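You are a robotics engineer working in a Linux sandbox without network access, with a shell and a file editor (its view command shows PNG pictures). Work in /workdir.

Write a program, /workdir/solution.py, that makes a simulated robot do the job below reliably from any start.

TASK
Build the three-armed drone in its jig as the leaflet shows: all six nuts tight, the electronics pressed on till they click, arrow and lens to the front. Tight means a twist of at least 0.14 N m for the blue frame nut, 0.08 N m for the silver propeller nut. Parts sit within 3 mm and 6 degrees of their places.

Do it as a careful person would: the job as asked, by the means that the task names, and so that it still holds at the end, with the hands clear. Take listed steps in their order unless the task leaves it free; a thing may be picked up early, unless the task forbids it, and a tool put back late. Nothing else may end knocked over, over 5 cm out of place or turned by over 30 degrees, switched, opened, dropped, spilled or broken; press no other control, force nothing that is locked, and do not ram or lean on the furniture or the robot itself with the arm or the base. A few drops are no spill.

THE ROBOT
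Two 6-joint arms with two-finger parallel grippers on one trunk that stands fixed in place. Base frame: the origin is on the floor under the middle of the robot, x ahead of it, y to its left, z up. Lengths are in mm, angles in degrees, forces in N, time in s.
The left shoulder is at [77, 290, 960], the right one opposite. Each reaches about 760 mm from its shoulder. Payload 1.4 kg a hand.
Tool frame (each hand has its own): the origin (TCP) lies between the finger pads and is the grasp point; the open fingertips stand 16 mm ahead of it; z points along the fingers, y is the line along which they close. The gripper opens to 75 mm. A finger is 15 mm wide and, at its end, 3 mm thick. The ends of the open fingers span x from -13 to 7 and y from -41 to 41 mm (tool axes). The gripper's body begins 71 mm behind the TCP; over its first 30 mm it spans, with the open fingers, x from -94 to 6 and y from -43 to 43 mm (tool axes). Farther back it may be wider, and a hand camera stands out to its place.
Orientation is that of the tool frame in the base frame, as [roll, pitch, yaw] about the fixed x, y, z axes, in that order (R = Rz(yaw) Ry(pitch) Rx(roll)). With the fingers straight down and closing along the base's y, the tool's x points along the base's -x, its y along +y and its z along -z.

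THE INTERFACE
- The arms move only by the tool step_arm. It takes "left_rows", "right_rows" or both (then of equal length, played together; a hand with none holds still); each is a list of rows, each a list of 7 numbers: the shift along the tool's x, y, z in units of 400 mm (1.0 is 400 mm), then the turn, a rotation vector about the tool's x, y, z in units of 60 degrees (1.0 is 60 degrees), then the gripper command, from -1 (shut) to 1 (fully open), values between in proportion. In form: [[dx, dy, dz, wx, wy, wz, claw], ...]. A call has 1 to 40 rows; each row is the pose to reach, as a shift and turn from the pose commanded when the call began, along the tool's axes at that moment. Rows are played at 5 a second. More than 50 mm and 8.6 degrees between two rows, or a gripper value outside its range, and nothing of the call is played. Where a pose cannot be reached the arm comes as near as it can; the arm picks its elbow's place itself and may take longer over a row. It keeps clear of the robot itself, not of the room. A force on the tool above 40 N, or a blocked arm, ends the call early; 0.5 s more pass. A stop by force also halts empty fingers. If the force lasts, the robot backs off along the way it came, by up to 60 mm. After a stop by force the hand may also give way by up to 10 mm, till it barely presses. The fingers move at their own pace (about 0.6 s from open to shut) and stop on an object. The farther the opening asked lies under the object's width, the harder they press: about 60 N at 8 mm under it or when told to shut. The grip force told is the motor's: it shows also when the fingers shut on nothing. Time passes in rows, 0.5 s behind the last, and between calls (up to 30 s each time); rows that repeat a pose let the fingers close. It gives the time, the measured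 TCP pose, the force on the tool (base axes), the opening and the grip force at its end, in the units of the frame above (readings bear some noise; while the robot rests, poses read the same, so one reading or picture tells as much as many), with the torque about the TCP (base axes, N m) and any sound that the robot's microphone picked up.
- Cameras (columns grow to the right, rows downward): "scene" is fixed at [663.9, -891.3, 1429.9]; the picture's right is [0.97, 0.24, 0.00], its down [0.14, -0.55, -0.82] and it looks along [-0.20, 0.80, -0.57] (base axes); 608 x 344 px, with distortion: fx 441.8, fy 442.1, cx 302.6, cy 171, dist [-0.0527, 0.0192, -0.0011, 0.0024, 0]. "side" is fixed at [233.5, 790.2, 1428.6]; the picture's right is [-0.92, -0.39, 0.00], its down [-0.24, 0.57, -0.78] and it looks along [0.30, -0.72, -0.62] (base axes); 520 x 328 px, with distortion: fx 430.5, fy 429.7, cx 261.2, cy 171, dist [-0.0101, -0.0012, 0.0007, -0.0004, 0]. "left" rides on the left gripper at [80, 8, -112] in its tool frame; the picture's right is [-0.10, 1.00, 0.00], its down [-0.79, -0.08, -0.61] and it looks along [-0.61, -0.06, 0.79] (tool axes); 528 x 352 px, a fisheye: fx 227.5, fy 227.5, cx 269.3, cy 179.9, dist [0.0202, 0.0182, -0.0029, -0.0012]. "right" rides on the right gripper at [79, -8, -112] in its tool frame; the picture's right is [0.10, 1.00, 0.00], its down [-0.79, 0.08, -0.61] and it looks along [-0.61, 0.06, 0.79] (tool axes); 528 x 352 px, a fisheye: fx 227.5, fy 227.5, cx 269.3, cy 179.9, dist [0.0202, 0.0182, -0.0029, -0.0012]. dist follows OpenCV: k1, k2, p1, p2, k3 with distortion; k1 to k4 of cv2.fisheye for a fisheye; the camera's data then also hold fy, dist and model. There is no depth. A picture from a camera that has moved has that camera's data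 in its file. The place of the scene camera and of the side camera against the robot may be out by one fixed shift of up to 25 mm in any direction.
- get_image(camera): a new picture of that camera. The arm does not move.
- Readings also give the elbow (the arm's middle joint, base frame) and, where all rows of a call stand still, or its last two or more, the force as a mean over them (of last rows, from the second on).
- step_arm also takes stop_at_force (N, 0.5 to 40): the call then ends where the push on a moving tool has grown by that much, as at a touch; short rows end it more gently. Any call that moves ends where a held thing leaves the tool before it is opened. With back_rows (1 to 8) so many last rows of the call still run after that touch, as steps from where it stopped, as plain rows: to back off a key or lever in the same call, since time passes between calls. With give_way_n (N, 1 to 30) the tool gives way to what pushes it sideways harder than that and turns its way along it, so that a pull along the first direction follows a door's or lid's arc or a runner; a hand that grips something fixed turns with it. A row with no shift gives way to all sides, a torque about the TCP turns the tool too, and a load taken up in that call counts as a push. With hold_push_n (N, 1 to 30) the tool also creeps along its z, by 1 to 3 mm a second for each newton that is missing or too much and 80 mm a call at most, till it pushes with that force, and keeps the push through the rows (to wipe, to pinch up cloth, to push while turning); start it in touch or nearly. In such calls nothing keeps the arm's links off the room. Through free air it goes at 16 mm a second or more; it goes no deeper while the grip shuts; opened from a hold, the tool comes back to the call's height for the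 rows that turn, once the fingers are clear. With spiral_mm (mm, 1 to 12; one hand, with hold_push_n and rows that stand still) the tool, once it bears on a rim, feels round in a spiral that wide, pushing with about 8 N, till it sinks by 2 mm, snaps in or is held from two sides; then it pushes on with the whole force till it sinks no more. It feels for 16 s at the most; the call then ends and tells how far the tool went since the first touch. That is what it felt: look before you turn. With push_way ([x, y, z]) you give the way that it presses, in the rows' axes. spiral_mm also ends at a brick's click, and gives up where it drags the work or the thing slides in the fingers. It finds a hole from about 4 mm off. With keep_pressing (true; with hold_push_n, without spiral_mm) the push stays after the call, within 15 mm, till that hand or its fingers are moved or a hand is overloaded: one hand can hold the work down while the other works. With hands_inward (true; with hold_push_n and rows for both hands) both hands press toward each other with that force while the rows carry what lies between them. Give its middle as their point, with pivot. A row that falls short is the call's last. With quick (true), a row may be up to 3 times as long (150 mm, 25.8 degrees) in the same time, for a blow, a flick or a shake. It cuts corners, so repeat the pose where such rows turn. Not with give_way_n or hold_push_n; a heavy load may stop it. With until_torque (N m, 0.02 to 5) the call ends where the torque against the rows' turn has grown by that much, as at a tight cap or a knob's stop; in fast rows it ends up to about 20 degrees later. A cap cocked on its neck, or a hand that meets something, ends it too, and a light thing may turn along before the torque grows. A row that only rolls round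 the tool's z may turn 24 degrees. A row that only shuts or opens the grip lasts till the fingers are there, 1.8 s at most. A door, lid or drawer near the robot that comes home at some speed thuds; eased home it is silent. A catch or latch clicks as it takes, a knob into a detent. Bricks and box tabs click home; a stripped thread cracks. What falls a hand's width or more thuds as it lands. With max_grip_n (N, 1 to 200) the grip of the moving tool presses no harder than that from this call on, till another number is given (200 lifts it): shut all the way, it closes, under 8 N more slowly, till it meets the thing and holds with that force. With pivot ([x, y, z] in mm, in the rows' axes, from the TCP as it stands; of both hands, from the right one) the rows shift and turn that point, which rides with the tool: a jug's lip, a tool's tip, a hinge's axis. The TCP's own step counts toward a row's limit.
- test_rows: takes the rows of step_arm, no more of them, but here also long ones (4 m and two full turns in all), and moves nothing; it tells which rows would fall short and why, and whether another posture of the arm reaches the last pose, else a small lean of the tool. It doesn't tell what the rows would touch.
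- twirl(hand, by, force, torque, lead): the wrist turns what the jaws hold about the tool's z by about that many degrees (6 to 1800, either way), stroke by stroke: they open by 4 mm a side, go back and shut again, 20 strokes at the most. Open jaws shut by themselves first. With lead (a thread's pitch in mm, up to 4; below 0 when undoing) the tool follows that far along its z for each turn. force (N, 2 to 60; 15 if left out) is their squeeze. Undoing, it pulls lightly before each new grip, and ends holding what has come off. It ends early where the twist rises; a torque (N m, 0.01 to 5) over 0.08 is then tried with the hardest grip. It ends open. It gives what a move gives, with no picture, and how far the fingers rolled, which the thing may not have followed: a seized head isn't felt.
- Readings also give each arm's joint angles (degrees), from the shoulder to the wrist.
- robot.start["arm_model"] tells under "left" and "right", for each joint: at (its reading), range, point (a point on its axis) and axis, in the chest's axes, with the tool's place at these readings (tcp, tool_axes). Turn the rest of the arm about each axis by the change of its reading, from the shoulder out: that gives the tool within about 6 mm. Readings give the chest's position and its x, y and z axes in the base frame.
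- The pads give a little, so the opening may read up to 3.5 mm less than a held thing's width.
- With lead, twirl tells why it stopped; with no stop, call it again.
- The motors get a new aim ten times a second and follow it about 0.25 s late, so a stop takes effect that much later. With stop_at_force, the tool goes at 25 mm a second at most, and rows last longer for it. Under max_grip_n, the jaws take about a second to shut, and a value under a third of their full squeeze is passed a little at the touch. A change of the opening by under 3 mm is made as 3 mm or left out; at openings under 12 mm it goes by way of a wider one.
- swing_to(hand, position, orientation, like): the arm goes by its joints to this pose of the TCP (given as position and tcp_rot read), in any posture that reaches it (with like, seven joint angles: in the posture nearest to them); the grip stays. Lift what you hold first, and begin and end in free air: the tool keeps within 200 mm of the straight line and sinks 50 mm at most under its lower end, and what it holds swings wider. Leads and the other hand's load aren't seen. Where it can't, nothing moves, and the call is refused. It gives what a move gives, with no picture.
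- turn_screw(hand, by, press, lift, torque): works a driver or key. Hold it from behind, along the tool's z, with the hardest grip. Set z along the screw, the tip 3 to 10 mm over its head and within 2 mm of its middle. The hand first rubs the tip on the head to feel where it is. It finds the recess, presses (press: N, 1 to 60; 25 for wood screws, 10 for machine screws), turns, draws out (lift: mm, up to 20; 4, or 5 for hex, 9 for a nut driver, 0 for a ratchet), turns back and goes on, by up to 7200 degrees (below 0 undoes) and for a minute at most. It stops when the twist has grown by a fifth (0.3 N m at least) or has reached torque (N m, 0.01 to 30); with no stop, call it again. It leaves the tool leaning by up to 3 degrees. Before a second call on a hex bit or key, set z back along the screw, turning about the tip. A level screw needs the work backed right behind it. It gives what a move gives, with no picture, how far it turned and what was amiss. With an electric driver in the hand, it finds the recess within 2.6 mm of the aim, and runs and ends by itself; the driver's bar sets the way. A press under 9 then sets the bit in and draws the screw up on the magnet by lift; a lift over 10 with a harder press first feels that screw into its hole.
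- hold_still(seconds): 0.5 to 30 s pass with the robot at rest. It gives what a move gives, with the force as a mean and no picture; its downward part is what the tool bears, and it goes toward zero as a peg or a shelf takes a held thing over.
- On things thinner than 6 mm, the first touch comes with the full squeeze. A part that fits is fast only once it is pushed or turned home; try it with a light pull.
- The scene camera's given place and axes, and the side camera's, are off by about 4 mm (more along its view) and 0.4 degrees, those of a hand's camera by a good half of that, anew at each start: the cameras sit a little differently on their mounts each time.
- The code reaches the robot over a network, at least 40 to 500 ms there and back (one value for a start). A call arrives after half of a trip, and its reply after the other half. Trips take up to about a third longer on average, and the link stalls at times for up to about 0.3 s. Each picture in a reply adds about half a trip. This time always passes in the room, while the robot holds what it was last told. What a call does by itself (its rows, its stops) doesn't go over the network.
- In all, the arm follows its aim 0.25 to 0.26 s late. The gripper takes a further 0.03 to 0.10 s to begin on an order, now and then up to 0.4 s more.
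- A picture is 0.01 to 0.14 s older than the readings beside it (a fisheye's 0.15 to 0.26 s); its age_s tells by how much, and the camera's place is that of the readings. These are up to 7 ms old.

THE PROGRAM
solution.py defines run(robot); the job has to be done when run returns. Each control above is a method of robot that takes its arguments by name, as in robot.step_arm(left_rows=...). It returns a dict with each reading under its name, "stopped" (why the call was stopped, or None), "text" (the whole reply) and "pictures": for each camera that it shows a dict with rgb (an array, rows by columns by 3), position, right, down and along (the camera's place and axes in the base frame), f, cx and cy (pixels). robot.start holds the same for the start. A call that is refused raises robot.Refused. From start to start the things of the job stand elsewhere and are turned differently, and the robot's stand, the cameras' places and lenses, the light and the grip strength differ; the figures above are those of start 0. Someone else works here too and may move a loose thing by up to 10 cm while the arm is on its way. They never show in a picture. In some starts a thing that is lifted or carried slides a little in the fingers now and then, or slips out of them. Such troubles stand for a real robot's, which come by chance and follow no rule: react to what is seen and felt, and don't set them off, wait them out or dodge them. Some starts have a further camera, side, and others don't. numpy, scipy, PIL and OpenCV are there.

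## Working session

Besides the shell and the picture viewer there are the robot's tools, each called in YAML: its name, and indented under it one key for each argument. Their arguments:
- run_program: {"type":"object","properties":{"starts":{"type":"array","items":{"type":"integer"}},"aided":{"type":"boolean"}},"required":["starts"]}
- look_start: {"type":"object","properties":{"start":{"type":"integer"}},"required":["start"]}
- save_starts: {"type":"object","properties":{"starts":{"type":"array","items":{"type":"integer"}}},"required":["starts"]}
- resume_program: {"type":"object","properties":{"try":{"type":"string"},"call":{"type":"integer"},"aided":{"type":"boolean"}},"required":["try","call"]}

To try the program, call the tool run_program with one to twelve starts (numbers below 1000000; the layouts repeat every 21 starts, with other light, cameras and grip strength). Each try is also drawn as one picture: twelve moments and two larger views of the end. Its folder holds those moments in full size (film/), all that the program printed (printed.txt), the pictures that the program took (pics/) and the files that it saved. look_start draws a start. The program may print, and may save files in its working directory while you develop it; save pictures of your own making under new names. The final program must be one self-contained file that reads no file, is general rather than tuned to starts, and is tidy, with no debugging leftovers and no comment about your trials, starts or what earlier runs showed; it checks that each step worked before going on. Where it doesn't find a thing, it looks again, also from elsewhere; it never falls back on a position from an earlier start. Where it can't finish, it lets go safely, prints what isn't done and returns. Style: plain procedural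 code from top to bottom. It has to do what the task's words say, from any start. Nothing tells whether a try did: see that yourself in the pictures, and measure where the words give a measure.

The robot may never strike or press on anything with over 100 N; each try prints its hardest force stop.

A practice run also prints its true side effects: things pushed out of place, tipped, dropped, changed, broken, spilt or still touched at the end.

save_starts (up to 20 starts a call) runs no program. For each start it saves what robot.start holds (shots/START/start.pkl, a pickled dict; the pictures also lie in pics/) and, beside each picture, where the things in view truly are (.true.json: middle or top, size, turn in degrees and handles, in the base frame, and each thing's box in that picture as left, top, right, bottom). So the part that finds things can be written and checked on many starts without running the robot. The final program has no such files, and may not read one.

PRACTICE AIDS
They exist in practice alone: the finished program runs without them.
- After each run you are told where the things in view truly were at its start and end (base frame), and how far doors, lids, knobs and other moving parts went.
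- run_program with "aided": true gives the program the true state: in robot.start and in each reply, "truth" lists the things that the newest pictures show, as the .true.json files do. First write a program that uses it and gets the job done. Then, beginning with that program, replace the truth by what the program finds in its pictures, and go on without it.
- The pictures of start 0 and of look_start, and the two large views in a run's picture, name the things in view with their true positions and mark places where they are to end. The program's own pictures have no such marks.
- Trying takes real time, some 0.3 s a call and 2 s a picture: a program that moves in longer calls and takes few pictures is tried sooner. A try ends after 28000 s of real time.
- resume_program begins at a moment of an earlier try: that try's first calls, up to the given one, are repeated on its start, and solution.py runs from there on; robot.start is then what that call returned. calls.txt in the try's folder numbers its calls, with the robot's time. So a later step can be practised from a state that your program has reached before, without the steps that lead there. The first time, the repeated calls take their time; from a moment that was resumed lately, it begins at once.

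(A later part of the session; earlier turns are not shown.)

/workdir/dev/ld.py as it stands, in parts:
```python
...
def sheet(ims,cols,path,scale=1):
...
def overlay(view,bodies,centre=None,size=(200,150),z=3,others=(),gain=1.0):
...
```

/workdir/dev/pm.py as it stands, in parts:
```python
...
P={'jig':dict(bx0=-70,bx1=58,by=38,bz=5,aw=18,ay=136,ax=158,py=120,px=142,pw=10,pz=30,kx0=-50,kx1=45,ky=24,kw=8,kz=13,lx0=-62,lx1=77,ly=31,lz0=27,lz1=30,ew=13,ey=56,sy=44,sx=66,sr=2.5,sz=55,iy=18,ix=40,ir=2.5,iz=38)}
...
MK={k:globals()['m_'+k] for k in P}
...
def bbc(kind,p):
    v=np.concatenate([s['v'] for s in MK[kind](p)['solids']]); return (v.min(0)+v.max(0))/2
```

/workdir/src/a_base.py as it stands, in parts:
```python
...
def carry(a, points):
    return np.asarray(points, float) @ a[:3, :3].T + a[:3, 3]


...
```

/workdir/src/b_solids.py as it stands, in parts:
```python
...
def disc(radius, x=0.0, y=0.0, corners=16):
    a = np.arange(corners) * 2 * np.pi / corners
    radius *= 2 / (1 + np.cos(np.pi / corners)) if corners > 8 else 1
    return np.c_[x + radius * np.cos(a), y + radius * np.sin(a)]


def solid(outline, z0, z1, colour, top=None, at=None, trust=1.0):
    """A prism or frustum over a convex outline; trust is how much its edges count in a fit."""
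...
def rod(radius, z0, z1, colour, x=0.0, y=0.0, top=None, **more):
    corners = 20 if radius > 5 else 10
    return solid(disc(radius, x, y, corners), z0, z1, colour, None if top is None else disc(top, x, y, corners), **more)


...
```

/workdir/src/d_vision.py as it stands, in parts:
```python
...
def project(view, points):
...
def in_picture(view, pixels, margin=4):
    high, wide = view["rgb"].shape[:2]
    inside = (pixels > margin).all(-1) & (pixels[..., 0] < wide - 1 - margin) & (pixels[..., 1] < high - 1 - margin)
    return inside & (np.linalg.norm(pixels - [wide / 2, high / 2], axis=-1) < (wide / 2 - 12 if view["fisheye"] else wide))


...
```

```bash
cd /workdir && cat src/d_vision.py && cat dev/pm.py && cat dev/ba.py && cat dev/ld.py
```

```text
# ---------------------------------------------------------------- pictures, and fitting shapes to them

TINTS = np.array([[1 / 3, 1 / 3, 1 / 3], [0.9, -0.9, 0.0], [0.45, 0.45, -0.9]])


def make_view(picture):
    """A picture with its camera pose, balanced so that the mat is mid grey, as brightness and two tints."""
    at = np.eye(4)
    at[:3, :3] = Rotation.from_matrix(np.c_[picture["right"], picture["down"], picture["along"]]).as_matrix()
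    at[:3, 3] = picture["position"]
    view = dict(at=at, f=np.array([picture["f"], picture.get("fy", picture["f"])]),
                c=np.array([picture["cx"], picture["cy"]]), k=np.array(picture.get("dist", np.zeros(5)), float),
                fisheye=picture.get("model") == "fisheye", hand=None, near=[])
    rgb = picture["rgb"].astype(np.float32)
    flat = rgb[::4, ::4].reshape(-1, 3)
    level = flat.mean(1)
    rays = unproject(view, np.mgrid[0:rgb.shape[0]:4, 0:rgb.shape[1]:4][::-1].reshape(2, -1).T)
    pale = flat[(level > 70) & (level < 235) & (np.ptp(flat, axis=1) < 0.25 * level) & (rays[:, 2] < -0.25)]
    grey = np.median(pale, 0) if len(pale) > 50 else np.array(MAT)
    view["rgb"] = rgb * np.float32(MAT / grey)
    view["tints"] = cv2.GaussianBlur(view["rgb"] @ np.float32(TINTS.T), (0, 0), 0.5)
    return view


def project(view, points):
    p, k = carry(inverse(view["at"]), points), view["k"]
    if view["fisheye"]:
        r = np.hypot(p[..., 0], p[..., 1]) + 1e-9
        a = np.minimum(np.arctan2(r, p[..., 2]), 1.5)
        xy = p[..., :2] * (a * np.polyval(np.r_[k[3::-1], 1], a * a) / r)[..., None]
    else:
        x, y = np.moveaxis(np.clip(p[..., :2] / np.maximum(p[..., 2:], 1), -1.2, 1.2), -1, 0)
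        r = x * x + y * y
        g = 1 + r * (k[0] + r * (k[1] + r * k[4]))
        xy = np.stack([x * g + 2 * k[2] * x * y + k[3] * (r + 2 * x * x),
                       y * g + 2 * k[3] * x * y + k[2] * (r + 2 * y * y)], -1)
    return xy * view["f"] + view["c"]


def unproject(view, pixels):
    xy, k = (np.reshape(pixels, (-1, 2)) - view["c"]) / view["f"], view["k"]
    if view["fisheye"]:
        r, a = np.linalg.norm(xy, axis=1) + 1e-9, np.linspace(0, 1.5, 600)
        a = np.interp(r, a * np.polyval(np.r_[k[3::-1], 1], a * a), a)
        rays = np.c_[xy * (np.sin(a) / r)[:, None], np.cos(a)]
    else:
        rays = unit(np.c_[cv2.undistortPoints(xy[:, None], np.eye(3), k)[:, 0], np.ones(len(xy))])
    return rays @ view["at"][:3, :3].T


def in_picture(view, pixels, margin=4):
    high, wide = view["rgb"].shape[:2]
    inside = (pixels > margin).all(-1) & (pixels[..., 0] < wide - 1 - margin) & (pixels[..., 1] < high - 1 - margin)
    return inside & (np.linalg.norm(pixels - [wide / 2, high / 2], axis=-1) < (wide / 2 - 12 if view["fisheye"] else wide))


def sample(image, pixels):
    grid = np.float32(pixels).reshape(len(pixels), -1, 2)
    return cv2.remap(image, grid, None, cv2.INTER_LINEAR, borderMode=cv2.BORDER_REPLICATE).reshape(
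        pixels.shape[:-1] + image.shape[2:])


def outline(view, form, at, others=(), spacing=2.0, most=900):
    """Points on the edges of a shape that the view should show, with the step in colour to expect across each."""
    eye = view["at"][:3, 3]
    to = carry(inverse(at), eye) - form["a"]
    f1, f2 = np.sum(form["n1"] * to, 1) > 0, np.sum(form["n2"] * to, 1) > 0
    crease = f1 & f2 & (np.sum(form["n1"] * form["n2"], 1) < 0.6)
    e = np.flatnonzero(((f1 != f2) | crease) & (form["trust"][form["owner"]] > 0))
    length = np.linalg.norm(form["b"][e] - form["a"][e], axis=1) / np.linalg.norm(to[e], axis=1) * view["f"][0]
    ends = np.cumsum(length)
    marks = np.arange(0.3, ends[-1], max(spacing, ends[-1] / most))
    k = np.searchsorted(ends, marks)
    e, share = e[k], 1 - (ends[k] - marks) / length[k]
    local = form["a"][e] + share[:, None] * (form["b"][e] - form["a"][e])
    points, along = carry(at, local), unit(form["b"][e] - form["a"][e]) @ at[:3, :3].T
    pixels, far = project(view, points), np.linalg.norm(points - eye, axis=1)
    across = unit(np.cross(points - eye, along)) * (0.7 * far / view["f"][0])[:, None]
    tangent = unit(project(view, points + 0.1 * along) - pixels)
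    normal = np.c_[-tangent[:, 1], tangent[:, 0]]
    normal *= np.sign(np.sum(normal * (project(view, points + across) - pixels), 1))[:, None]
    met = cast([(form, at), *view["near"], *others], eye, unit(np.r_[points - across, points + across] - eye))
    depth, body, part, facing, colour = [m.reshape((2, len(e)) + m.shape[1:]) for m in met]
    own = (body == 0) & (part == form["owner"][e])
    hidden = ~own & (depth < far - 2.5)
    plain = (np.abs(colour[0] - colour[1]).max(1) < 5) & (np.sum(facing[0] * facing[1], 1) > 0.8) & (body >= 0).all(0)
    keep = own.any(0) & ~hidden.any(0) & ~plain & in_picture(view, pixels)
    found = dict(edge=e, share=share, local=local, pixels=pixels, normal=normal, trust=form["trust"][form["owner"][e]],
                 before=colour[0] @ TINTS.T, after=colour[1] @ TINTS.T, inside=(body == 0).T, open=(body < 0).any(0))
    return {name: values[keep] for name, values in found.items()}


def edge_strength(step, level, edges):
    """How well steps in colour (points x ... x 3) answer the expected ones."""
    form = (len(step),) + (1,) * (step.ndim - 2)
    want = (edges["after"] - edges["before"]).reshape(form + (3,))
    sure = np.clip((np.linalg.norm(want, axis=-1) - 15) / 35, 0, 0.9)
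    agree = np.maximum(np.sum(step * unit(want), -1), 0)
    return (sure * agree + 0.7 * (1 - sure) * np.linalg.norm(step, axis=-1)) * 150 / (level + 50)


def find_edges(view, edges, reach):
    """For each outline point, how far along its normal the picture shows the edge, and how clearly."""
    t = np.arange(-reach - 1, reach + 1.01, 0.5)
    line = sample(view["tints"], edges["pixels"][:, None] + t[:, None] * edges["normal"][:, None])
    strength = edge_strength(line[:, 2:] - line[:, :-2], line[:, 1:-1, 0], edges)
    left, mid, right, t = strength[:, :-2], strength[:, 1:-1], strength[:, 2:], t[2:-2]
    peaks = np.where((mid >= left) & (mid > right), np.sqrt(mid) * np.exp(-0.5 * (t / (0.7 * reach)) ** 2), 0)
    i, k = np.arange(len(peaks)), peaks.argmax(1)
    left, mid, right = left[i, k], mid[i, k], right[i, k]
    fine = np.clip(0.25 * (right - left) / (2 * mid - left - right + 1e-6), -0.3, 0.3)
    return t[k] + fine, np.where(peaks[i, k] > 0, np.clip((mid - 2.5) / 9, 0, 1), 0)


def edge_rates(view, points, normal, pivot):
    """How far edge points move along their normals for each mm of shift and degree of turn about the pivot."""
    base = project(view, points)
    rate = np.stack([np.sum((project(view, points + 0.05 * d) - base) * normal, 1) / 0.05 for d in np.eye(3)], 1)
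    return np.c_[rate, np.radians(np.cross(points - pivot, rate))]


def fit(views, form, at, slack, others=(), reaches=(4, 2.5, 1.5), pivot=None, prior=None, axes=np.eye(3)):
    """The pose at which a shape's edges lie on those in the views, the share that do, and the pose's covariance.

    slack holds how far (three mm, three degrees, along axes, about the pivot) the pose may lie from the prior.
    """
    prior = at if prior is None else prior
    pivot = prior[:3, 3] if pivot is None else pivot
    frame = np.kron(np.eye(2), axes)
    stiff = frame @ np.diag(1 / np.square(np.maximum(slack, 1e-3))) @ frame.T
    moved = at @ inverse(prior)
    x = np.r_[carry(moved, pivot) - pivot, turn_of(moved)]
    share, normal_matrix = 0.0, stiff
    for reach in reaches:
        rates, gaps, clear, trust = [], [], [], []
        for view in views:
            edges = outline(view, form, at, others)
            if len(edges["edge"]) > 3:
                gap, seen = find_edges(view, edges, reach)
                rates.append(edge_rates(view, carry(at, edges["local"]), edges["normal"], pivot + x[:3]))
                gaps.append(gap), clear.append(seen), trust.append(edges["trust"])
        if not rates:
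            return at, 0.0, np.linalg.inv(stiff)
        rates, gaps, clear, trust = map(np.concatenate, (rates, gaps, clear, trust))
        step = np.zeros(6)
        for scale in np.geomspace(0.6 * reach, max(0.15 * reach, 0.35), 6):
            weight = clear * trust / (1 + ((gaps - rates @ step) / scale) ** 2) ** 2 / max(0.5, scale) ** 2
            normal_matrix = (rates.T * weight) @ rates + stiff
            step = np.linalg.solve(normal_matrix, (rates.T * weight) @ gaps - stiff @ x)
        x = x + step
        at = about(pivot, x[:3], x[3:]) @ prior
        share = np.sum(trust * np.minimum(2 * clear, 1) * (np.abs(gaps - rates @ step) < 0.9)) / np.sum(trust)
    return at, share, np.linalg.inv(normal_matrix)


def slide(view, form, at, span, others=(), rolls=(0,)):
    """The shape's pose after the turn about the camera that best lays its outline on the picture."""
    eye, best = view["at"][:3, 3], (-1, at)
    edges = outline(view, form, at, others, most=450)
    if len(edges["edge"]) < 8:
        return at
    stride = 1.0 if span < 12 else 2.0
    soft = cv2.GaussianBlur(view["tints"], (0, 0), 0.6 * stride)
    points = carry(at, edges["local"])
    centre = points.mean(0)
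    sight = unit(centre - eye)
    side = unit(np.cross(sight, view["at"][:3, 1]))
    basis = np.array([side, np.cross(sight, side)]) * np.degrees(1 / view["f"][0])
    flow = np.stack([project(view, carry(about(eye, turn=b), points)) - edges["pixels"] for b in basis], 1)
    line = np.arange(-span, span + 0.1, stride)
    grid = np.stack(np.meshgrid(line, line), -1).reshape(-1, 2)
    for roll in rolls:
        rolled = about(eye, turn=sight * roll)
        spots = project(view, carry(rolled, points))[:, None] + grid @ flow
        a, b = (sample(soft, spots + s * stride * edges["normal"][:, None]) for s in (-0.8, 0.8))
        score = edges["trust"] @ np.tanh(edge_strength(b - a, (a[..., 0] + b[..., 0]) / 2, edges) / 30)
        score *= 1 - 0.12 * np.sum(grid ** 2, 1) / span ** 2
        if score.max() > best[0]:
            best = (score.max(), about(eye, turn=grid[score.argmax()] @ basis) @ rolled @ at)
    return best[1]

# parametric models for measuring
WOOD,CARBON,STEEL,GREY=(205,178,125),(58,58,60),(160,160,160),(135,135,130)
BLUE,NAVY,RED,YELLOW,WHITE,GREEN,PURPLE,BRASS,BLACK,ORANGE=(35,95,180),(45,42,110),(195,40,35),(215,180,30),(215,215,215),(35,125,60),(120,70,180),(160,110,35),(25,25,27),(230,105,35)
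def m_jig(p):
    s=[solid(rect(p['bx0'],p['bx1'],-p['by'],p['by']),0,p['bz'],WOOD),
       solid(rect(-p['aw'],p['aw'],-p['ay'],p['ay']),0,p['bz'],WOOD),
       solid(rect(p['bx1']-5,p['ax'],-p['aw'],p['aw']),0,p['bz'],WOOD)]
    for x,y in ((0,p['py']),(0,-p['py']),(p['px'],0)):
        s.append(solid(rect(x-p['pw'],x+p['pw'],y-p['pw'],y+p['pw']),p['bz'],p['pz'],WOOD))
    for x in (p['kx0'],p['kx1']):
        for y in (-p['ky'],p['ky']): s.append(solid(rect(x-p['kw'],x+p['kw'],y-p['kw'],y+p['kw']),p['bz'],p['kz'],GREY,trust=0.5))
    x0,x1,y,c=p['lx0'],p['lx1'],p['ly'],2.5
    s.append(solid(np.array([[x0+c,-y],[x1-c,-y],[x1,c-y],[x1,y-c],[x1-c,y],[x0+c,y],[x0,y-c],[x0,c-y]]),p['lz0'],p['lz1'],CARBON))
    s.append(solid(rect(-p['ew'],p['ew'],-p['ey'],p['ey']),p['lz0'],p['lz1'],CARBON))
    for x,y in ((0,p['sy']),(0,-p['sy']),(p['sx'],0)): s.append(rod(p['sr'],p['lz1'],p['sz'],STEEL,x,y,trust=0.6))
    for x,y in ((0,p['iy']),(0,-p['iy']),(p['ix'],0)): s.append(rod(p['ir'],p['lz1'],p['iz'],STEEL,x,y,trust=0.4))
    return shape(s)
P={'jig':dict(bx0=-70,bx1=58,by=38,bz=5,aw=18,ay=136,ax=158,py=120,px=142,pw=10,pz=30,kx0=-50,kx1=45,ky=24,kw=8,kz=13,lx0=-62,lx1=77,ly=31,lz0=27,lz1=30,ew=13,ey=56,sy=44,sx=66,sr=2.5,sz=55,iy=18,ix=40,ir=2.5,iz=38)}
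def rounded(x,y,c): return np.array([[c-x,-y],[x-c,-y],[x,c-y],[x,y-c],[x-c,y],[c-x,y],[-x,y-c],[-x,c-y]])
def m_arm(p):
    return shape([solid(rect(p['x0'],p['mx']-8,-p['w'],p['w']),0,p['h'],NAVY),rod(p['br'],0,p['h'],NAVY,p['mx']),
      rod(p['mr'],p['h'],p['z1'],BLACK,p['mx'],trust=0.3),rod(p['rr'],p['z1'],p['z2'],RED,p['mx']),rod(p['sr'],p['z2'],p['z3'],STEEL,p['mx'],trust=0.5),
      solid(rect(p['e0'],p['e1'],-p['ew'],p['ew']),p['h'],p['ez'],RED),solid(rect(p['t0'],p['t1'],-p['tw'],p['tw']),0,p['ez']+0.6,YELLOW),
      rod(p['hr'],p['h']-1,p['h']+0.05,(12,12,25),0),rod(p['hr2'],p['h']-1,p['h']+0.05,(12,12,25),p['hx'])])
P['arm']=dict(x0=-33,mx=81,w=7,h=9,br=13.5,mr=11,z1=22,rr=11,z2=26,sr=2.5,z3=44,e0=30,e1=54,ew=6,ez=13,t0=40.5,t1=43.5,tw=7.5,hr=3,hr2=3,hx=-26)
def m_plate(p):
    s=[solid(rect(p['x0'],p['x1'],-p['y'],p['y']),0,p['t'],CARBON),solid(rect(-p['ew'],p['ew'],-p['ey'],p['ey']),0,p['t'],CARBON),
       rod(p['mr'],p['t'],p['mz'],BLACK,p['mx'],p['my']),rod(p['ar'],p['t'],p['az'],BRASS,p['ax'],p['ay']),rod(p['ar2'],p['az'],p['az2'],BRASS,p['ax'],p['ay'])]
    for x,y in ((0,p['sy']),(0,-p['sy']),(p['sx'],0)): s.append(rod(p['hr'],p['t']-1,p['t']+0.05,(15,15,15),x,y,trust=0.3))
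    return shape(s)
P['plate']=dict(x0=-90,x1=76,y=30,t=3,ew=13,ey=56,mr=2,mz=36,mx=45,my=-20,ar=4.5,az=6,ar2=2.5,az2=13,ax=-76,ay=-21,sy=44,sx=62,hr=3)
def m_nut(p): return shape([rod(p['r'],0,p['h'],BLUE),rod(p['hr'],p['h']-1,p['h']+0.05,(10,20,50))])
P['nut']=dict(r=9,h=12,hr=2.7)
def m_cap(p): return shape([rod(p['r'],0,p['h'],(150,145,138)),rod(p['r'],p['h'],p['h2'],(165,160,152),top=p['r2']),rod(p['r2'],p['h2'],p['h3'],(175,170,162),top=p['r3'])])
P['cap']=dict(r=8,h=11,h2=16,r2=5.5,h3=19,r3=1.5)
def m_fc(p):
    z=p['h']
    return shape([solid(rounded(p['w'],p['w'],1.5),0,z,WHITE),solid(rect(p['a1'],p['a2'],-p['aw'],p['aw']),z-1,z+0.1,RED),solid(np.array([[p['a0'],0],[p['a1'],-p['ah']],[p['a1'],p['ah']]]),z-1,z+0.1,RED)])
P['fc']=dict(w=17,h=14,a0=-13,a1=-1,a2=12,aw=3.5,ah=9)
def m_bat(p): return shape([solid(rounded(p['x'],p['y'],1.0),0,p['h'],YELLOW)])
P['bat']=dict(x=14,y=27,h=18)
def m_cam(p): return shape([solid(rect(-p['x'],p['x'],-p['y'],p['y']),0,p['h'],RED),rod(p['r'],p['x'],p['l'],(35,35,35),at=pose([0,0,p['z']],[0,-90,0]))])
P['cam']=dict(x=8,y=9.5,h=21,r=6,l=18,z=13)
def m_rx(p): return shape([solid(rect(-p['x'],p['x'],-p['y'],p['y']),0,p['h'],GREEN)])
P['rx']=dict(x=7,y=9,h=14)
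def m_ant(p): return shape([rod(p['r'],0,p['h'],BRASS),rod(p['r1'],p['h'],p['h1'],BLACK),rod(p['r2'],p['h1'],p['h2'],PURPLE),rod(p['r2'],p['h2'],p['h3'],PURPLE,top=p['r3'])])
P['ant']=dict(r=5.5,h=9,r1=2,h1=40,r2=7,h2=52,h3=56,r3=3)
def m_gps(p): return shape([rod(p['r'],0,p['h'],BLACK),rod(p['r1'],p['h'],p['h1'],(35,35,35)),rod(p['r1'],p['h1'],p['h2'],(40,40,40),top=p['r2'])])
P['gps']=dict(r=5,h=9,r1=12,h1=16,h2=19,r2=9.5)
def m_prop(p):
    half=np.array([[5,p['w0']],[15,p['w1']],[27,p['w2']],[40,p['w3']],[47,p['w4']],[p['l'],1]])
    o=np.r_[half*[1,-1],half[::-1]]
    return shape([rod(p['r'],0,p['h'],ORANGE),rod(p['hr'],p['h']-1,p['h']+0.05,(60,25,10))]+[solid(o,-0.4,0.4,ORANGE,at=pose(turn=[0,0,a])@pose([0,0,p['z']],[p['tw'],0,0])) for a in (0,180)])
P['prop']=dict(r=7,h=8,hr=2.7,w0=3.5,w1=6.3,w2=7,w3=5.3,w4=3,l=50.5,z=4.5,tw=18)
MK={k:globals()['m_'+k] for k in P}
NAMES={'motor arm':('arm',0),'orange propeller':('prop',0),'upper frame plate':('plate',90),'blue frame nut':('nut',0),'silver propeller nut':('cap',0),'flight controller':('fc',90),'flight battery':('bat',90),'nose camera':('cam',90)}
def bbc(kind,p):
    v=np.concatenate([s['v'] for s in MK[kind](p)['solids']]); return (v.min(0)+v.max(0))/2
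exec(open('/workdir/dev/ld.py').read()); exec(open('/workdir/dev/pm.py').read())
import scipy.sparse as sp, os
P['jig'].update(bx0=-65,bx1=62,kx1=51,kx0=-50,sz=57)
if os.path.exists('dev/P.json'): P.update(json.load(open('dev/P.json')))
def moved(s,at):
    s=dict(s); s['v']=carry(at,s['v']); s['normals']=s['normals']@at[:3,:3].T; s['offsets']=s['offsets']+s['normals']@at[:3,3]; s['middle']=carry(at,s['middle']); return s
def merge(bodies): return shape([moved(s,a) for f,a in bodies for s in f['solids']])
FING=shape([solid(rect(-75,7,*sorted((s*37,s*72))),-71,16,(45,45,45),top=rect(-4,7,*sorted((s*35.5,s*42.5)))) for s in (1,-1)]+[solid(rect(-94,12,-70,70),-130,-66,(45,45,45))])
RUNS={'004_start0':dict(jig=(476,26),rx=(683,135),gps=(688,-41),ant=(596,-58)),'005_start2':dict(jig=(475,22),rx=(340,66),gps=(453,114,747)),
      '005_start3':dict(jig=(476,27),ant=(453,157)),'005_start6':dict(jig=(476,23),gps=(354,-35))}
def tool_of(r,h):
    T=np.eye(4); T[:3,:3]=Rotation.from_euler('xyz',r[h+'_tcp_rot'],degrees=True).as_matrix(); T[:3,3]=r[h+'_position']; return T
def setup():
    bodies,views=[],[]
    F={k:MK[k](P[k]) for k in P}
    for run,ex in RUNS.items():
        L=pickle.load(open(f'runs/{run}/log.pkl','rb')); B=[]
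        for t in L[0][1]['truth']:
            k,dy=NAMES[t['name']]; at=pose(t['centre'],[0,0,t['yaw']+dy])@pose(-bbc(k,P[k]))
            flat=t['foot_top_z'][0]==742 and t['tilt']==0
            if flat: at[2,3]=742
            B.append(dict(kind=k,at=at,run=run,truth=np.array(t['centre']),flat=flat,yaw=t['yaw']+dy))
        for k,xy in ex.items(): B.append(dict(kind=k,at=pose((list(xy)+[742])[:3]),run=run,truth=None,flat=len(xy)==2,yaw=None))
        big=merge([(F[b['kind']],b['at']) for b in B if b['kind'] not in('rx','gps','ant','cap')])
        V=[]
        for t,r in L:
            if t in('start','leaf','grip','own','jmove'): continue
            h=list(r['pictures'])[0]; v=make_view(r['pictures'][h]); v.update(run=run,tag=t,hand=h,read=v['at'].copy(),q=r[h+'_joint angles'],tool=tool_of(r,h))
            v['near']=[(FING,v['tool'])]
            a=slide(v,big,np.eye(4),32,rolls=(-5,-2.5,0,2.5,5))
            a,sh,cov=fit([v],big,a,[10,10,10,4,4,4],reaches=(8,6,4,3,2),pivot=v['at'][:3,3],prior=np.eye(4))
            v['at']=inverse(a)@v['at']; v['near']=[(FING,inverse(a)@v['tool'])]
            if sh>0.3: V.append(v)
            else: print('drop',run,t,sh)
        for b in B:
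            if b['kind'] in('rx','gps','ant','plate'):
                W=sorted([v for v in V if in_picture(v,project(v,b['at'][:3,3]))],key=lambda v:np.linalg.norm(v['at'][:3,3]-b['at'][:3,3]))[:6]
                c=[fit(W,F[b['kind']],b['at']@pose([dx,dy,0],[0,0,y]),[6,6,.01 if b['flat'] else 3]+[.01 if b['flat'] else 4]*2+[20],reaches=(8,5,3,2)) for y in ((0,45,90,135) if b['kind']=='rx' else (0,)) for dx in (-5,0,5) for dy in (-5,0,5)]
                a,sh,_=max(c,key=lambda c:c[1]); b['at']=a; print(run,b['kind'],a[:3,3].round(1),round(sh,2))
        bodies+=B; views+=V
    return bodies,views
def adjust(bodies,views,reach,free):
    F={k:MK[k](P[k]) for k in P}
    names=[(k,n) for k in P for n in P[k] if free(k,n)]; col={kn:i for i,kn in enumerate(names)}
    D={}
    for k,n in names:
        f=MK[k]({**P[k],n:P[k][n]+0.01}); D[k,n]=((f['a']-F[k]['a'])/0.01,(f['b']-F[k]['b'])/0.01)
    nb=len(names); nv=nb+6*len(bodies); N=nv+6*len(views); rows=[];G=[];W=[];K=[]
    for iv,v in enumerate(views):
        B=[(i,b) for i,b in enumerate(bodies) if b['run']==v['run']]
        for ib,b in B:
            d=np.linalg.norm(b['at'][:3,3]-v['at'][:3,3])
            if d>420: continue
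            e=outline(v,F[b['kind']],b['at'],[(F[o['kind']],o['at']) for j,o in B if j!=ib and np.linalg.norm(o['at'][:3,3]-b['at'][:3,3])<200])
            if len(e['edge'])<5: continue
            g,c=find_edges(v,e,reach); X=carry(b['at'],e['local'])
            rb=edge_rates(v,X,e['normal'],b['at'][:3,3]); rc=-edge_rates(v,X,e['normal'],v['at'][:3,3])
            ks=[kn for kn in names if kn[0]==b['kind']]; s=e['share'][:,None]
            rp=[np.sum(((D[kn][0][e['edge']]*(1-s)+D[kn][1][e['edge']]*s)@b['at'][:3,:3].T)*rb[:,:3],1) for kn in ks]
            M=np.column_stack(rp+[rb,rc]); cols=np.r_[[col[kn] for kn in ks],nb+6*ib+np.arange(6),nv+6*iv+np.arange(6)].astype(int)
            rows.append(sp.csr_matrix((M.ravel(),np.tile(cols,len(M)),np.arange(len(M)+1)*len(cols)),shape=(len(M),N)));G.append(g);W.append(c*e['trust']); K+=[b['kind']]*len(g)
    A=sp.vstack(rows).tocsr();G=np.concatenate(G);W=np.concatenate(W);K=np.array(K)
    pw=np.zeros(N);px=np.zeros(N); pw[:nb]=1/1.5**2
    for i,b in enumerate(bodies):
        j=nb+6*i; pw[j:j+6]=0.01
        if b['truth'] is not None:
            px[j:j+3]=b['truth']-carry(b['at'],bbc(b['kind'],P[b['kind']])); pw[j:j+2]=30 if b['flat'] else 1
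        if b['kind'] in('nut','cap','ant','gps'): pw[j+5]=1e4
        if b['flat']:
            px[j+2]=742-b['at'][2,3]; pw[j+2:j+5]=1e4; px[j+3:j+5]=np.degrees(np.cross(b['at'][:3,2],UP))[:2]
    pw[nv:]=0.02
    x=np.zeros(N)
    for sc in np.geomspace(0.6*reach,max(0.2*reach,0.4),5):
        w=W/(1+((G-A@x)/sc)**2)**2/0.5**2
        H=(A.T@sp.diags(w)@A).toarray()+np.diag(pw); x=np.linalg.solve(H,A.T@(w*G)+pw*px)
    for kn,i in col.items(): P[kn[0]][kn[1]]+=float(x[i])
    for i,b in enumerate(bodies): b['at']=about(b['at'][:3,3],x[nb+6*i:][:3],x[nb+6*i:][3:6])@b['at']
    for i,v in enumerate(views):
        m=about(v['at'][:3,3],x[nv+6*i:][:3],x[nv+6*i:][3:6]); v['at']=m@v['at']; v['near']=[(f,m@a) for f,a in v['near']]
    r=np.abs(G-A@x); print('reach',reach,{k:round(float(np.median(r[(K==k)&(W>0.3)])),2) for k in P})
if __name__=='__main__':
    bodies,views=setup()
    for reach in (5,4,3,3,2,2,1.5,1.5): adjust(bodies,views,reach,lambda k,n:True)
    for k in P: print(k,' '.join(f'{n}={v:.1f}' for n,v in P[k].items()))
    json.dump(P,open('dev/P1.json','w'))
    for v in views: v.pop('tints'); v['rgb']=np.clip(v['rgb'],0,255).astype(np.uint8)
    pickle.dump((bodies,views),open('dev/ba.pkl','wb'))
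import glob,sys,pickle,json
sys.path.insert(0,'/workdir/dev')
for _f in sorted(glob.glob('/workdir/src/*.py')):
    exec(compile(open(_f).read(),_f,'exec'))
def sheet(ims,cols,path,scale=1):
    ims=[np.clip(i,0,255).astype(np.uint8) for i in ims]
    ims=[cv2.resize(i,None,fx=scale,fy=scale,interpolation=cv2.INTER_CUBIC) if scale!=1 else i for i in ims]
    H=max(i.shape[0] for i in ims);W=max(i.shape[1] for i in ims)
    rows=(len(ims)+cols-1)//cols
    out=np.zeros((rows*H,cols*W,3),np.uint8)
    for k,i in enumerate(ims):
        out[k//cols*H:k//cols*H+i.shape[0],k%cols*W:k%cols*W+i.shape[1]]=i
        cv2.putText(out,str(k),(k%cols*W+3,k//cols*H+14),0,0.5,(255,255,0),1)
    cv2.imwrite(path,out[:,:,::-1])
def overlay(view,bodies,centre=None,size=(200,150),z=3,others=(),gain=1.0):
    c=view['c'] if centre is None else project(view,np.array(centre,float))
    o=c-np.array(size)/2
    M=np.array([[z,0,-o[0]*z],[0,z,-o[1]*z]],float)
    im=np.clip(cv2.warpAffine(view['rgb']*gain,M,(int(size[0]*z),int(size[1]*z)),flags=cv2.INTER_CUBIC),0,255).astype(np.uint8).copy()
    for k,(f,a) in enumerate(bodies):
        e=outline(view,f,a,list(others)+[b for j,b in enumerate(bodies) if j!=k],spacing=max(1.0,4/z),most=3000)
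        for p in e['pixels']:
            q=(p-o)*z
            if 0<=q[0]<im.shape[1]-1 and 0<=q[1]<im.shape[0]-1: im[int(round(q[1])),int(round(q[0]))]=(0,255,0)
    return im
def orthov(view,at,w,h,res):
    u,v=np.meshgrid(np.arange(-w/2,w/2,res),np.arange(h/2,-h/2,-res))
    X=carry(at,np.stack([u,v,0*u],-1))
    return cv2.remap(view['rgb'],np.float32(project(view,X)),None,cv2.INTER_CUBIC)
```

```bash
cd /workdir && cat dev/kin.py dev/lib0.py dev/lib1.py && ls dev/e*.py && cat dev/e3.py
```

```text
import numpy as np
from scipy.spatial.transform import Rotation as Rot
def rv(v): return Rot.from_rotvec(v,degrees=True).as_matrix()
def rpy(a): return Rot.from_euler('xyz',a,degrees=True).as_matrix()
DOWN=np.diag([-1.,1,-1])
def down(yaw=0,pitch=0): return rv([0,0,yaw])@rv([0,-pitch,0])@DOWN
L1,L2,BEND,L3,L4,OFF=264.,252.24,13.76,74.,166.6,44.
def ik(h,p,R):
    s=1 if h=='left' else -1
    W=np.array(p,float)-OFF*R[:,0]-L4*R[:,2]-[60,300*s,960]
    az=np.arctan2(W[1],W[0]); e=np.array([np.cos(az),np.sin(az),0]); n=np.array([-e[1],e[0],0])
    z=R[:,2]; zr,zn=z@e,z@n
    pitch=np.arctan2(zr,z[2])%(2*np.pi)
    u=np.sin(pitch)*e+np.cos(pitch)*np.array([0,0,1.])
    r=np.hypot(W[0],W[1])-20-L3*np.sin(pitch); hh=W[2]-L3*np.cos(pitch)
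    d=np.hypot(r,hh)
    c=np.clip((d*d-L1*L1-L2*L2)/(2*L1*L2),-1,1); b=np.arccos(c)
    q2=np.degrees(np.arctan2(r,hh)-np.arctan2(L2*np.sin(b),L1+L2*np.cos(b))); q3=np.degrees(b)+BEND
    q4=np.degrees(pitch)-q2-q3
    q5=90+np.degrees(np.arcsin(zn))
    x0=np.cross(n,u)
    q6=np.degrees(np.arctan2(R[:,0]@np.cross(z,x0),R[:,0]@x0))
    return np.array([np.degrees(az),q2,q3,q4,q5,q6]),L1+L2-d
def fk(h,q):
    s=1 if h=='left' else -1
    a,q2,q3,q4,q5,q6=np.radians(q); b=np.radians(BEND)
    e=np.array([np.cos(a),np.sin(a),0]); n=np.array([-e[1],e[0],0]); k=np.array([0,0,1.])
    d=lambda t:np.sin(t)*e+np.cos(t)*k
    u=d(q2+q3+q4)
    W=np.array([60,300*s,960])+20*e+L1*d(q2)+L2*d(q2+q3-b)+L3*u
    z=np.sin(q5)*u-np.cos(q5)*n; x0=np.cross(n,u)
    x=np.cos(q6)*x0+np.sin(q6)*np.cross(z,x0)
    return W+OFF*x+L4*z,np.c_[x,np.cross(z,x),z]
def reach(h,p,R,m=6):
    q,mm=ik(h,p,R)
    return mm>m and abs(q[3])<86 and abs(q[5])<115 and 5<q[4]<175 and q[2]<170
import numpy as np, cv2, pickle, json, time
from scipy.spatial.transform import Rotation as Rot
LOG=[]
def rpy(a): return Rot.from_euler('xyz',a,degrees=True).as_matrix()
def to_rpy(R): return Rot.from_matrix(R).as_euler('xyz',degrees=True)
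def rv(v): return Rot.from_rotvec(v,degrees=True).as_matrix()
DOWN=np.diag([-1.,1,-1])
def down(yaw=0,pitch=0): return rv([0,0,yaw])@rv([0,-pitch,0])@DOWN
S={}
def init(robot):
    S['robot']=robot; S['last']=robot.start
    for h in ('left','right'):
        S[h]={'p':np.array(robot.start[h+'_position'],float),'R':rpy(robot.start[h+'_tcp_rot']),'g':1.0}
    LOG.append(('start',robot.start))
def log(tag,r):
    LOG.append((tag,r)); S['last']=r
def save():
    pickle.dump(LOG,open('log.pkl','wb'))
def rows_to(h,p,R,g,step=45.,turn=8.,hold=0):
    c=S[h]
    d=c['R'].T@(np.array(p,float)-c['p']); w=Rot.from_matrix(c['R'].T@R).as_rotvec(degrees=True)
    n=max(1,int(np.ceil(max(np.linalg.norm(d)/step,np.linalg.norm(w)/turn))))
    rows=[[float(x) for x in list(d*k/n/400)+list(w*k/n/60)+[g]] for k in range(1,n+1)]
    return rows+[rows[-1]]*hold
def move(h,p=None,R=None,g=None,step=45.,turn=8.,hold=0,tag='move',**kw):
    c=S[h]
    p=c['p'] if p is None else np.array(p,float); R=c['R'] if R is None else R; g=c['g'] if g is None else g
    t0=time.time()
    r=S['robot'].step_arm(**{h+'_rows':rows_to(h,p,R,g,step,turn,hold)},**kw)
    c['p'],c['R'],c['g']=p,R,g
    log(tag,r)
    e=np.array(r[h+'_position'])-p; er=Rot.from_matrix(rpy(r[h+'_tcp_rot'])@R.T).as_rotvec(degrees=True)
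    print(tag,h,'t',r['t'],'cmd',p.round(1),'err',e.round(1),er.round(1),'F',r[h+'_ft_force'],'w',r[h+'_gripper_width'],'stop',r['stopped'],list(r['pictures']),'real %.1f'%(time.time()-t0))
    return r
def pic(cam,tag='pic'):
    t0=time.time()
    r=S['robot'].get_image(camera=cam); LOG.append((tag,r))
    print(tag,cam,'real %.1f'%(time.time()-t0))
    return r['pictures'][cam]
def jmove(h,p,R,g=None,hold=2,tag='jmove',**kw):
    c=S[h]; g=c['g'] if g is None else g
    q0,_=ik(h,c['p'],c['R']); q1,_=ik(h,p,R)
    p1=np.array(p,float)
    n=max(1,int(np.ceil(max(np.linalg.norm(p1-c['p'])/35,np.abs(q1-q0).sum()/9))))
    while True:
        P=[fk(h,q0+(q1-q0)*k/n) for k in range(n+1)]
        if all(np.linalg.norm(a[0]-b[0])<48 and Rot.from_matrix(a[1].T@b[1]).magnitude()<np.radians(8.3) for a,b in zip(P,P[1:])): break
        n+=1
    P=P[1:]+[P[-1]]*hold
    while P:
        part,P=P[:40],P[40:]
        rows=[[float(x) for x in list(c['R'].T@(a-c['p'])/400)+list(Rot.from_matrix(c['R'].T@b).as_rotvec(degrees=True)/60)+[g]] for a,b in part]
        r=S['robot'].step_arm(**{h+'_rows':rows},**kw); log(tag,r)
        c['p'],c['R'],c['g']=part[-1][0],part[-1][1],g
    e=np.array(r[h+'_position'])-p; er=Rot.from_matrix(rpy(r[h+'_tcp_rot'])@R.T).as_rotvec(degrees=True)
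    print(tag,h,'t',r['t'],'cmd',p1.round(1),'err',e.round(1),er.round(1),'F',r[h+'_ft_force'],'w',r[h+'_gripper_width'],'stop',r['stopped'],[k for k in r if 'reach' in k])
    return r
def shot(h,tag):
    r=S['robot'].get_image(camera=h); r.update({k:v for k,v in S['last'].items() if k.startswith(h)}); LOG.append((tag,r))
dev/e1.py
dev/e2.py
dev/e3.py
def look(h,t,name,views,zmin):
    s=1 if h=='left' else -1
    t=np.array(t,float)
    az=np.degrees(np.arctan2(t[1]-300*s,t[0]-60))
    for dy,pitch in views:
        R=down(az+dy,pitch)
        dirn=R@np.array([-0.40,0,0.92]); dirn/=np.linalg.norm(dirn)
        off=R@np.array([80,0,-112.])
        k=(t[2]-(zmin+off[2]))/dirn[2]
        p=t-dirn*k-off
        if not reach(h,p,R): continue
        if p[0]>400 and abs(p[1])<150: p[2]=max(p[2],835)
        if not reach(h,p,R): continue
        q=S[h]['p']
        if np.linalg.norm(q-p)>70:
            w=[0.8*q[0]+12,0.8*q[1]+60*s,900]
            jmove(h,w,S[h]['R'] if reach(h,w,S[h]['R']) else down(az,20),hold=0)
        jmove(h,p,R); shot(h,name)
def run(robot):
    init(robot)
    tr={t['name']:t['centre'] for t in robot.start['truth']}
    pl=tr['upper frame plate']
    V=((-100,-20),(-100,10),(-60,25),(-60,-10),(0,-25),(0,0),(0,30),(60,25),(60,-10),(100,10),(100,-20))
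    try:
        jmove('right',[250,-400,980],down()); jmove('left',[250,400,980],down())
        if pl[0]==428 and pl[1]==247:
            look('left',[428,247,755],'plate',V,810)
            look('left',[340,66,750],'green',V,800)
            look('left',[453,114,750],'gps',V,835)
        elif pl[0]==355:
            look('left',[453,157,775],'ant',V,840)
            jmove('left',[300,200,950],down())
            for yaw,g in ((0,1),(0,-1),(-45,-1),(-90,-1),(-90,1),(45,1)):
                jmove('left',[350,70,920],down(yaw),g=g)
                for pr,pt in (([350,-60,930],52),([350,-40,960],52)):
                    if reach('right',pr,down(90,pt)):
                        jmove('right',pr,down(90,pt)); shot('right','grip'); shot('left','own')
                    else: print('no')
        else:
            look('right',[354,-35,750],'gps',V,800)
            for t in robot.start['truth']:
                if t['name']=='motor arm' and t['centre'][0]==341: look('right',t['centre'],'arm',V,810)
                if t['name']=='orange propeller' and t['centre'][0]<600: look('right',t['centre'],'prop',V,800)
    finally:
        save()
```

```bash
cd /workdir && python - <<'E'
s=open('src/b_solids.py').read()
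s=s.replace("""    corners = 20 if radius > 5 else 10
    return solid(disc(radius, x, y, corners), z0, z1, colour, None if top is None else disc(top, x, y, corners), **more)""","""    return solid(disc(radius, x, y), z0, z1, colour, None if top is None else disc(top, x, y), **more)""")
open('src/b_solids.py','w').write(s)
E
time python dev/ba.py
```

```text
004_start0 plate [717.3 295.4 742.2] 0.73
004_start0 rx [687.9 138.6 742. ] 0.47
004_start0 gps [687.1 -40.7 742. ] 0.52
004_start0 ant [594.4 -56.3 742. ] 0.47
005_start2 plate [427.6 254.2 744.7] 0.6
005_start2 rx [336.7  67.4 742. ] 0.65
005_start2 gps [450.3 114.9 742.7] 0.58
005_start3 plate [359.1 335.8 748.6] 0.4
005_start3 ant [461.2 156.6 742. ] 0.16
005_start6 plate [423.6 361.1 743.1] 0.83
005_start6 gps [351.9 -35.  742. ] 0.44
reach 5 {'jig': 0.3, 'arm': 0.31, 'plate': 0.34, 'nut': 0.33, 'cap': 0.61, 'fc': 0.27, 'bat': 0.37, 'cam': 0.37, 'rx': 0.39, 'ant': 0.29, 'gps': 0.35, 'prop': 0.3}
reach 4 {'jig': 0.29, 'arm': 0.31, 'plate': 0.32, 'nut': 0.3, 'cap': 0.4, 'fc': 0.26, 'bat': 0.35, 'cam': 0.35, 'rx': 0.36, 'ant': 0.24, 'gps': 0.31, 'prop': 0.3}
reach 3 {'jig': 0.28, 'arm': 0.3, 'plate': 0.31, 'nut': 0.31, 'cap': 0.39, 'fc': 0.25, 'bat': 0.33, 'cam': 0.34, 'rx': 0.34, 'ant': 0.26, 'gps': 0.3, 'prop': 0.3}
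reach 3 {'jig': 0.28, 'arm': 0.3, 'plate': 0.32, 'nut': 0.31, 'cap': 0.39, 'fc': 0.24, 'bat': 0.34, 'cam': 0.34, 'rx': 0.34, 'ant': 0.27, 'gps': 0.29, 'prop': 0.3}
reach 2 {'jig': 0.27, 'arm': 0.29, 'plate': 0.29, 'nut': 0.31, 'cap': 0.36, 'fc': 0.23, 'bat': 0.31, 'cam': 0.33, 'rx': 0.33, 'ant': 0.25, 'gps': 0.28, 'prop': 0.29}
reach 2 {'jig': 0.27, 'arm': 0.29, 'plate': 0.3, 'nut': 0.31, 'cap': 0.35, 'fc': 0.23, 'bat': 0.31, 'cam': 0.33, 'rx': 0.32, 'ant': 0.25, 'gps': 0.28, 'prop': 0.29}
reach 1.5 {'jig': 0.26, 'arm': 0.28, 'plate': 0.29, 'nut': 0.3, 'cap': 0.35, 'fc': 0.22, 'bat': 0.3, 'cam': 0.32, 'rx': 0.31, 'ant': 0.24, 'gps': 0.28, 'prop': 0.29}
reach 1.5 {'jig': 0.26, 'arm': 0.28, 'plate': 0.27, 'nut': 0.3, 'cap': 0.34, 'fc': 0.22, 'bat': 0.3, 'cam': 0.32, 'rx': 0.31, 'ant': 0.24, 'gps': 0.27, 'prop': 0.29}
jig bx0=-64.4 bx1=64.2 by=36.4 bz=4.5 aw=18.4 ay=135.2 ax=155.1 py=118.0 px=138.2 pw=9.9 pz=29.6 kx0=-49.9 kx1=49.9 ky=21.8 kw=8.4 kz=17.0 lx0=-61.8 lx1=75.4 ly=29.8 lz0=27.1 lz1=29.3 ew=11.7 ey=55.6 sy=44.0 sx=63.9 sr=2.5 sz=52.8 iy=20.0 ix=39.9 ir=2.1 iz=37.8
arm x0=-31.8 mx=81.6 w=7.0 h=8.3 br=13.2 mr=9.8 z1=23.4 rr=11.6 z2=23.8 sr=2.7 z3=40.5 e0=29.6 e1=53.9 ew=5.8 ez=12.3 t0=40.2 t1=44.1 tw=7.1 hr=2.0 hr2=2.1 hx=-24.1
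plate x0=-89.8 x1=76.5 y=30.1 t=0.5 ew=12.6 ey=56.1 mr=2.0 mz=33.1 mx=38.4 my=-19.0 ar=4.3 az=5.1 ar2=2.4 az2=13.6 ax=-77.7 ay=-21.1 sy=44.4 sx=64.8 hr=2.4
nut r=8.7 h=10.3 hr=2.0
cap r=8.2 h=10.1 h2=18.0 r2=2.5 h3=17.8 r3=2.5
fc w=17.0 h=12.9 a0=-12.7 a1=-0.5 a2=11.3 aw=3.5 ah=10.4
bat x=13.7 y=26.5 h=16.4
cam x=8.0 y=9.2 h=19.1 r=5.5 l=17.1 z=12.3
rx x=6.7 y=8.8 h=13.1
ant r=5.7 h=7.0 r1=1.8 h1=35.9 r2=7.4 h2=47.3 h3=50.7 r3=5.3
gps r=5.6 h=9.0 r1=12.7 h1=15.2 h2=18.8 r2=9.5
prop r=7.1 h=6.6 hr=1.8 w0=4.8 w1=7.4 w2=7.7 w3=6.2 w4=4.2 l=50.6 z=2.3 tw=17.1
real	0m53.893s
user	0m52.823s
sys	0m2.336s
```

View /workdir/start0/pics/000_scene.png

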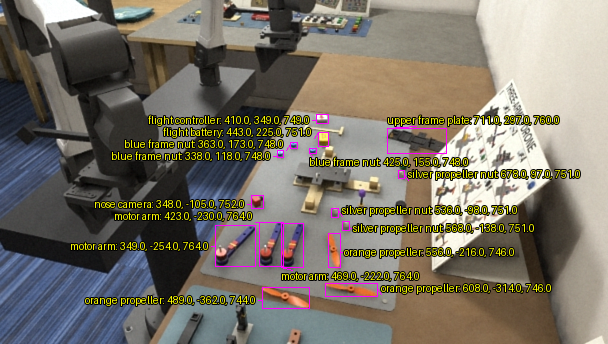

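```bash
cd /workdir && cat > /tmp/o1.py <<'E'
exec(open('/workdir/dev/ld.py').read()); exec(open('/workdir/dev/pm.py').read())
P.update(json.load(open('dev/P1.json')))
bodies,views=pickle.load(open('dev/ba.pkl','rb'))
F={k:MK[k](P[k]) for k in P}
for v in views: v['rgb']=v['rgb'].astype(np.float32)
print(len(views),[ (v['run'][-2:],v['tag']) for v in views])
ims=[]
for kind in ('jig','arm','plate'):
  c=[]
  for b in bodies:
    if b['kind']!=kind: continue
    ctr=carry(b['at'],bbc(kind,P[kind]))
    for v in views:
        if v['run']==b['run'] and in_picture(v,project(v,ctr),60): c.append((np.linalg.norm(v['at'][:3,3]-ctr),b,v,ctr))
  c.sort(key=lambda c:c[0])
  for d,b,v,ctr in c[:6:3]:
    print(kind,round(d))
    ims.append(overlay(v,[(F[kind],b['at'])],ctr,(260,170),3,gain=1.3))
sheet(ims,2,'/tmp/a.png')
E
python /tmp/o1.py
```

```text
139 [('t0', 'jig'), ('t0', 'jig'), ('t0', 'jig'), ('t0', 'jig'), ('t0', 'jig'), ('t0', 'jig'), ('t0', 'jigf'), ('t0', 'jigf'), ('t0', 'jigf'), ('t0', 'jigf'), ('t0', 'plate'), ('t0', 'plate'), ('t0', 'fc'), ('t0', 'fc'), ('t0', 'fc'), ('t0', 'fc'), ('t0', 'fc'), ('t0', 'fc'), ('t0', 'fc'), ('t0', 'fc'), ('t0', 'bat'), ('t0', 'bat'), ('t0', 'bat'), ('t0', 'bat'), ('t0', 'bat'), ('t0', 'bat'), ('t0', 'bat'), ('t0', 'bat'), ('t0', 'bat'), ('t0', 'nut'), ('t0', 'nut'), ('t0', 'nut'), ('t0', 'nut'), ('t0', 'nut'), ('t0', 'nut'), ('t0', 'nut'), ('t0', 'nut'), ('t0', 'jig'), ('t0', 'jig'), ('t0', 'jig'), ('t0', 'jig'), ('t0', 'jigf'), ('t0', 'jigf'), ('t0', 'ant'), ('t0', 'ant'), ('t0', 'cam'), ('t0', 'cam'), ('t0', 'cam'), ('t0', 'cam'), ('t0', 'cam'), ('t0', 'cam'), ('t0', 'cam'), ('t0', 'cam'), ('t0', 'arm'), ('t0', 'arm'), ('t0', 'arm'), ('t0', 'arm'), ('t0', 'arm'), ('t0', 'arm'), ('t0', 'arm'), ('t0', 'arm'), ('t0', 'snut'), ('t0',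 'prop'), ('t0', 'prop'), ('t0', 'prop'), ('t0', 'prop'), ('t0', 'prop'), ('t0', 'prop'), ('t2', 'plate'), ('t2', 'plate'), ('t2', 'plate'), ('t2', 'plate'), ('t2', 'plate'), ('t2', 'plate'), ('t2', 'plate'), ('t2', 'plate'), ('t2', 'plate'), ('t2', 'plate'), ('t2', 'green'), ('t2', 'green'), ('t2', 'green'), ('t2', 'green'), ('t2', 'green'), ('t2', 'green'), ('t2', 'green'), ('t2', 'green'), ('t2', 'green'), ('t2', 'green'), ('t2', 'gps'), ('t2', 'gps'), ('t2', 'gps'), ('t2', 'gps'), ('t2', 'gps'), ('t2', 'gps'), ('t2', 'gps'), ('t2', 'gps'), ('t2', 'gps'), ('t2', 'gps'), ('t3', 'ant'), ('t3', 'ant'), ('t3', 'ant'), ('t3', 'ant'), ('t3', 'ant'), ('t3', 'ant'), ('t3', 'ant'), ('t3', 'ant'), ('t3', 'ant'), ('t3', 'ant'), ('t6', 'gps'), ('t6', 'gps'), ('t6', 'gps'), ('t6', 'gps'), ('t6', 'gps'), ('t6', 'gps'), ('t6', 'gps'), ('t6', 'gps'), ('t6', 'gps'), ('t6', 'gps'), ('t6', 'arm'), ('t6', 'arm'), ('t6', 'arm'), ('t6', 'arm'), ('t6', 'arm'), ('t6', 'arm'), ('t6', 'arm'), ('t6', 'arm'), ('t6', 'arm'), ('t6', 'arm'), ('t6', 'arm'), ('t6', 'prop'), ('t6', 'prop'), ('t6', 'prop'), ('t6', 'prop'), ('t6', 'prop'), ('t6', 'prop'), ('t6', 'prop'), ('t6', 'prop'), ('t6', 'prop'), ('t6', 'prop')]
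jig 189
jig 216
arm 160
arm 168
plate 174
plate 179
```

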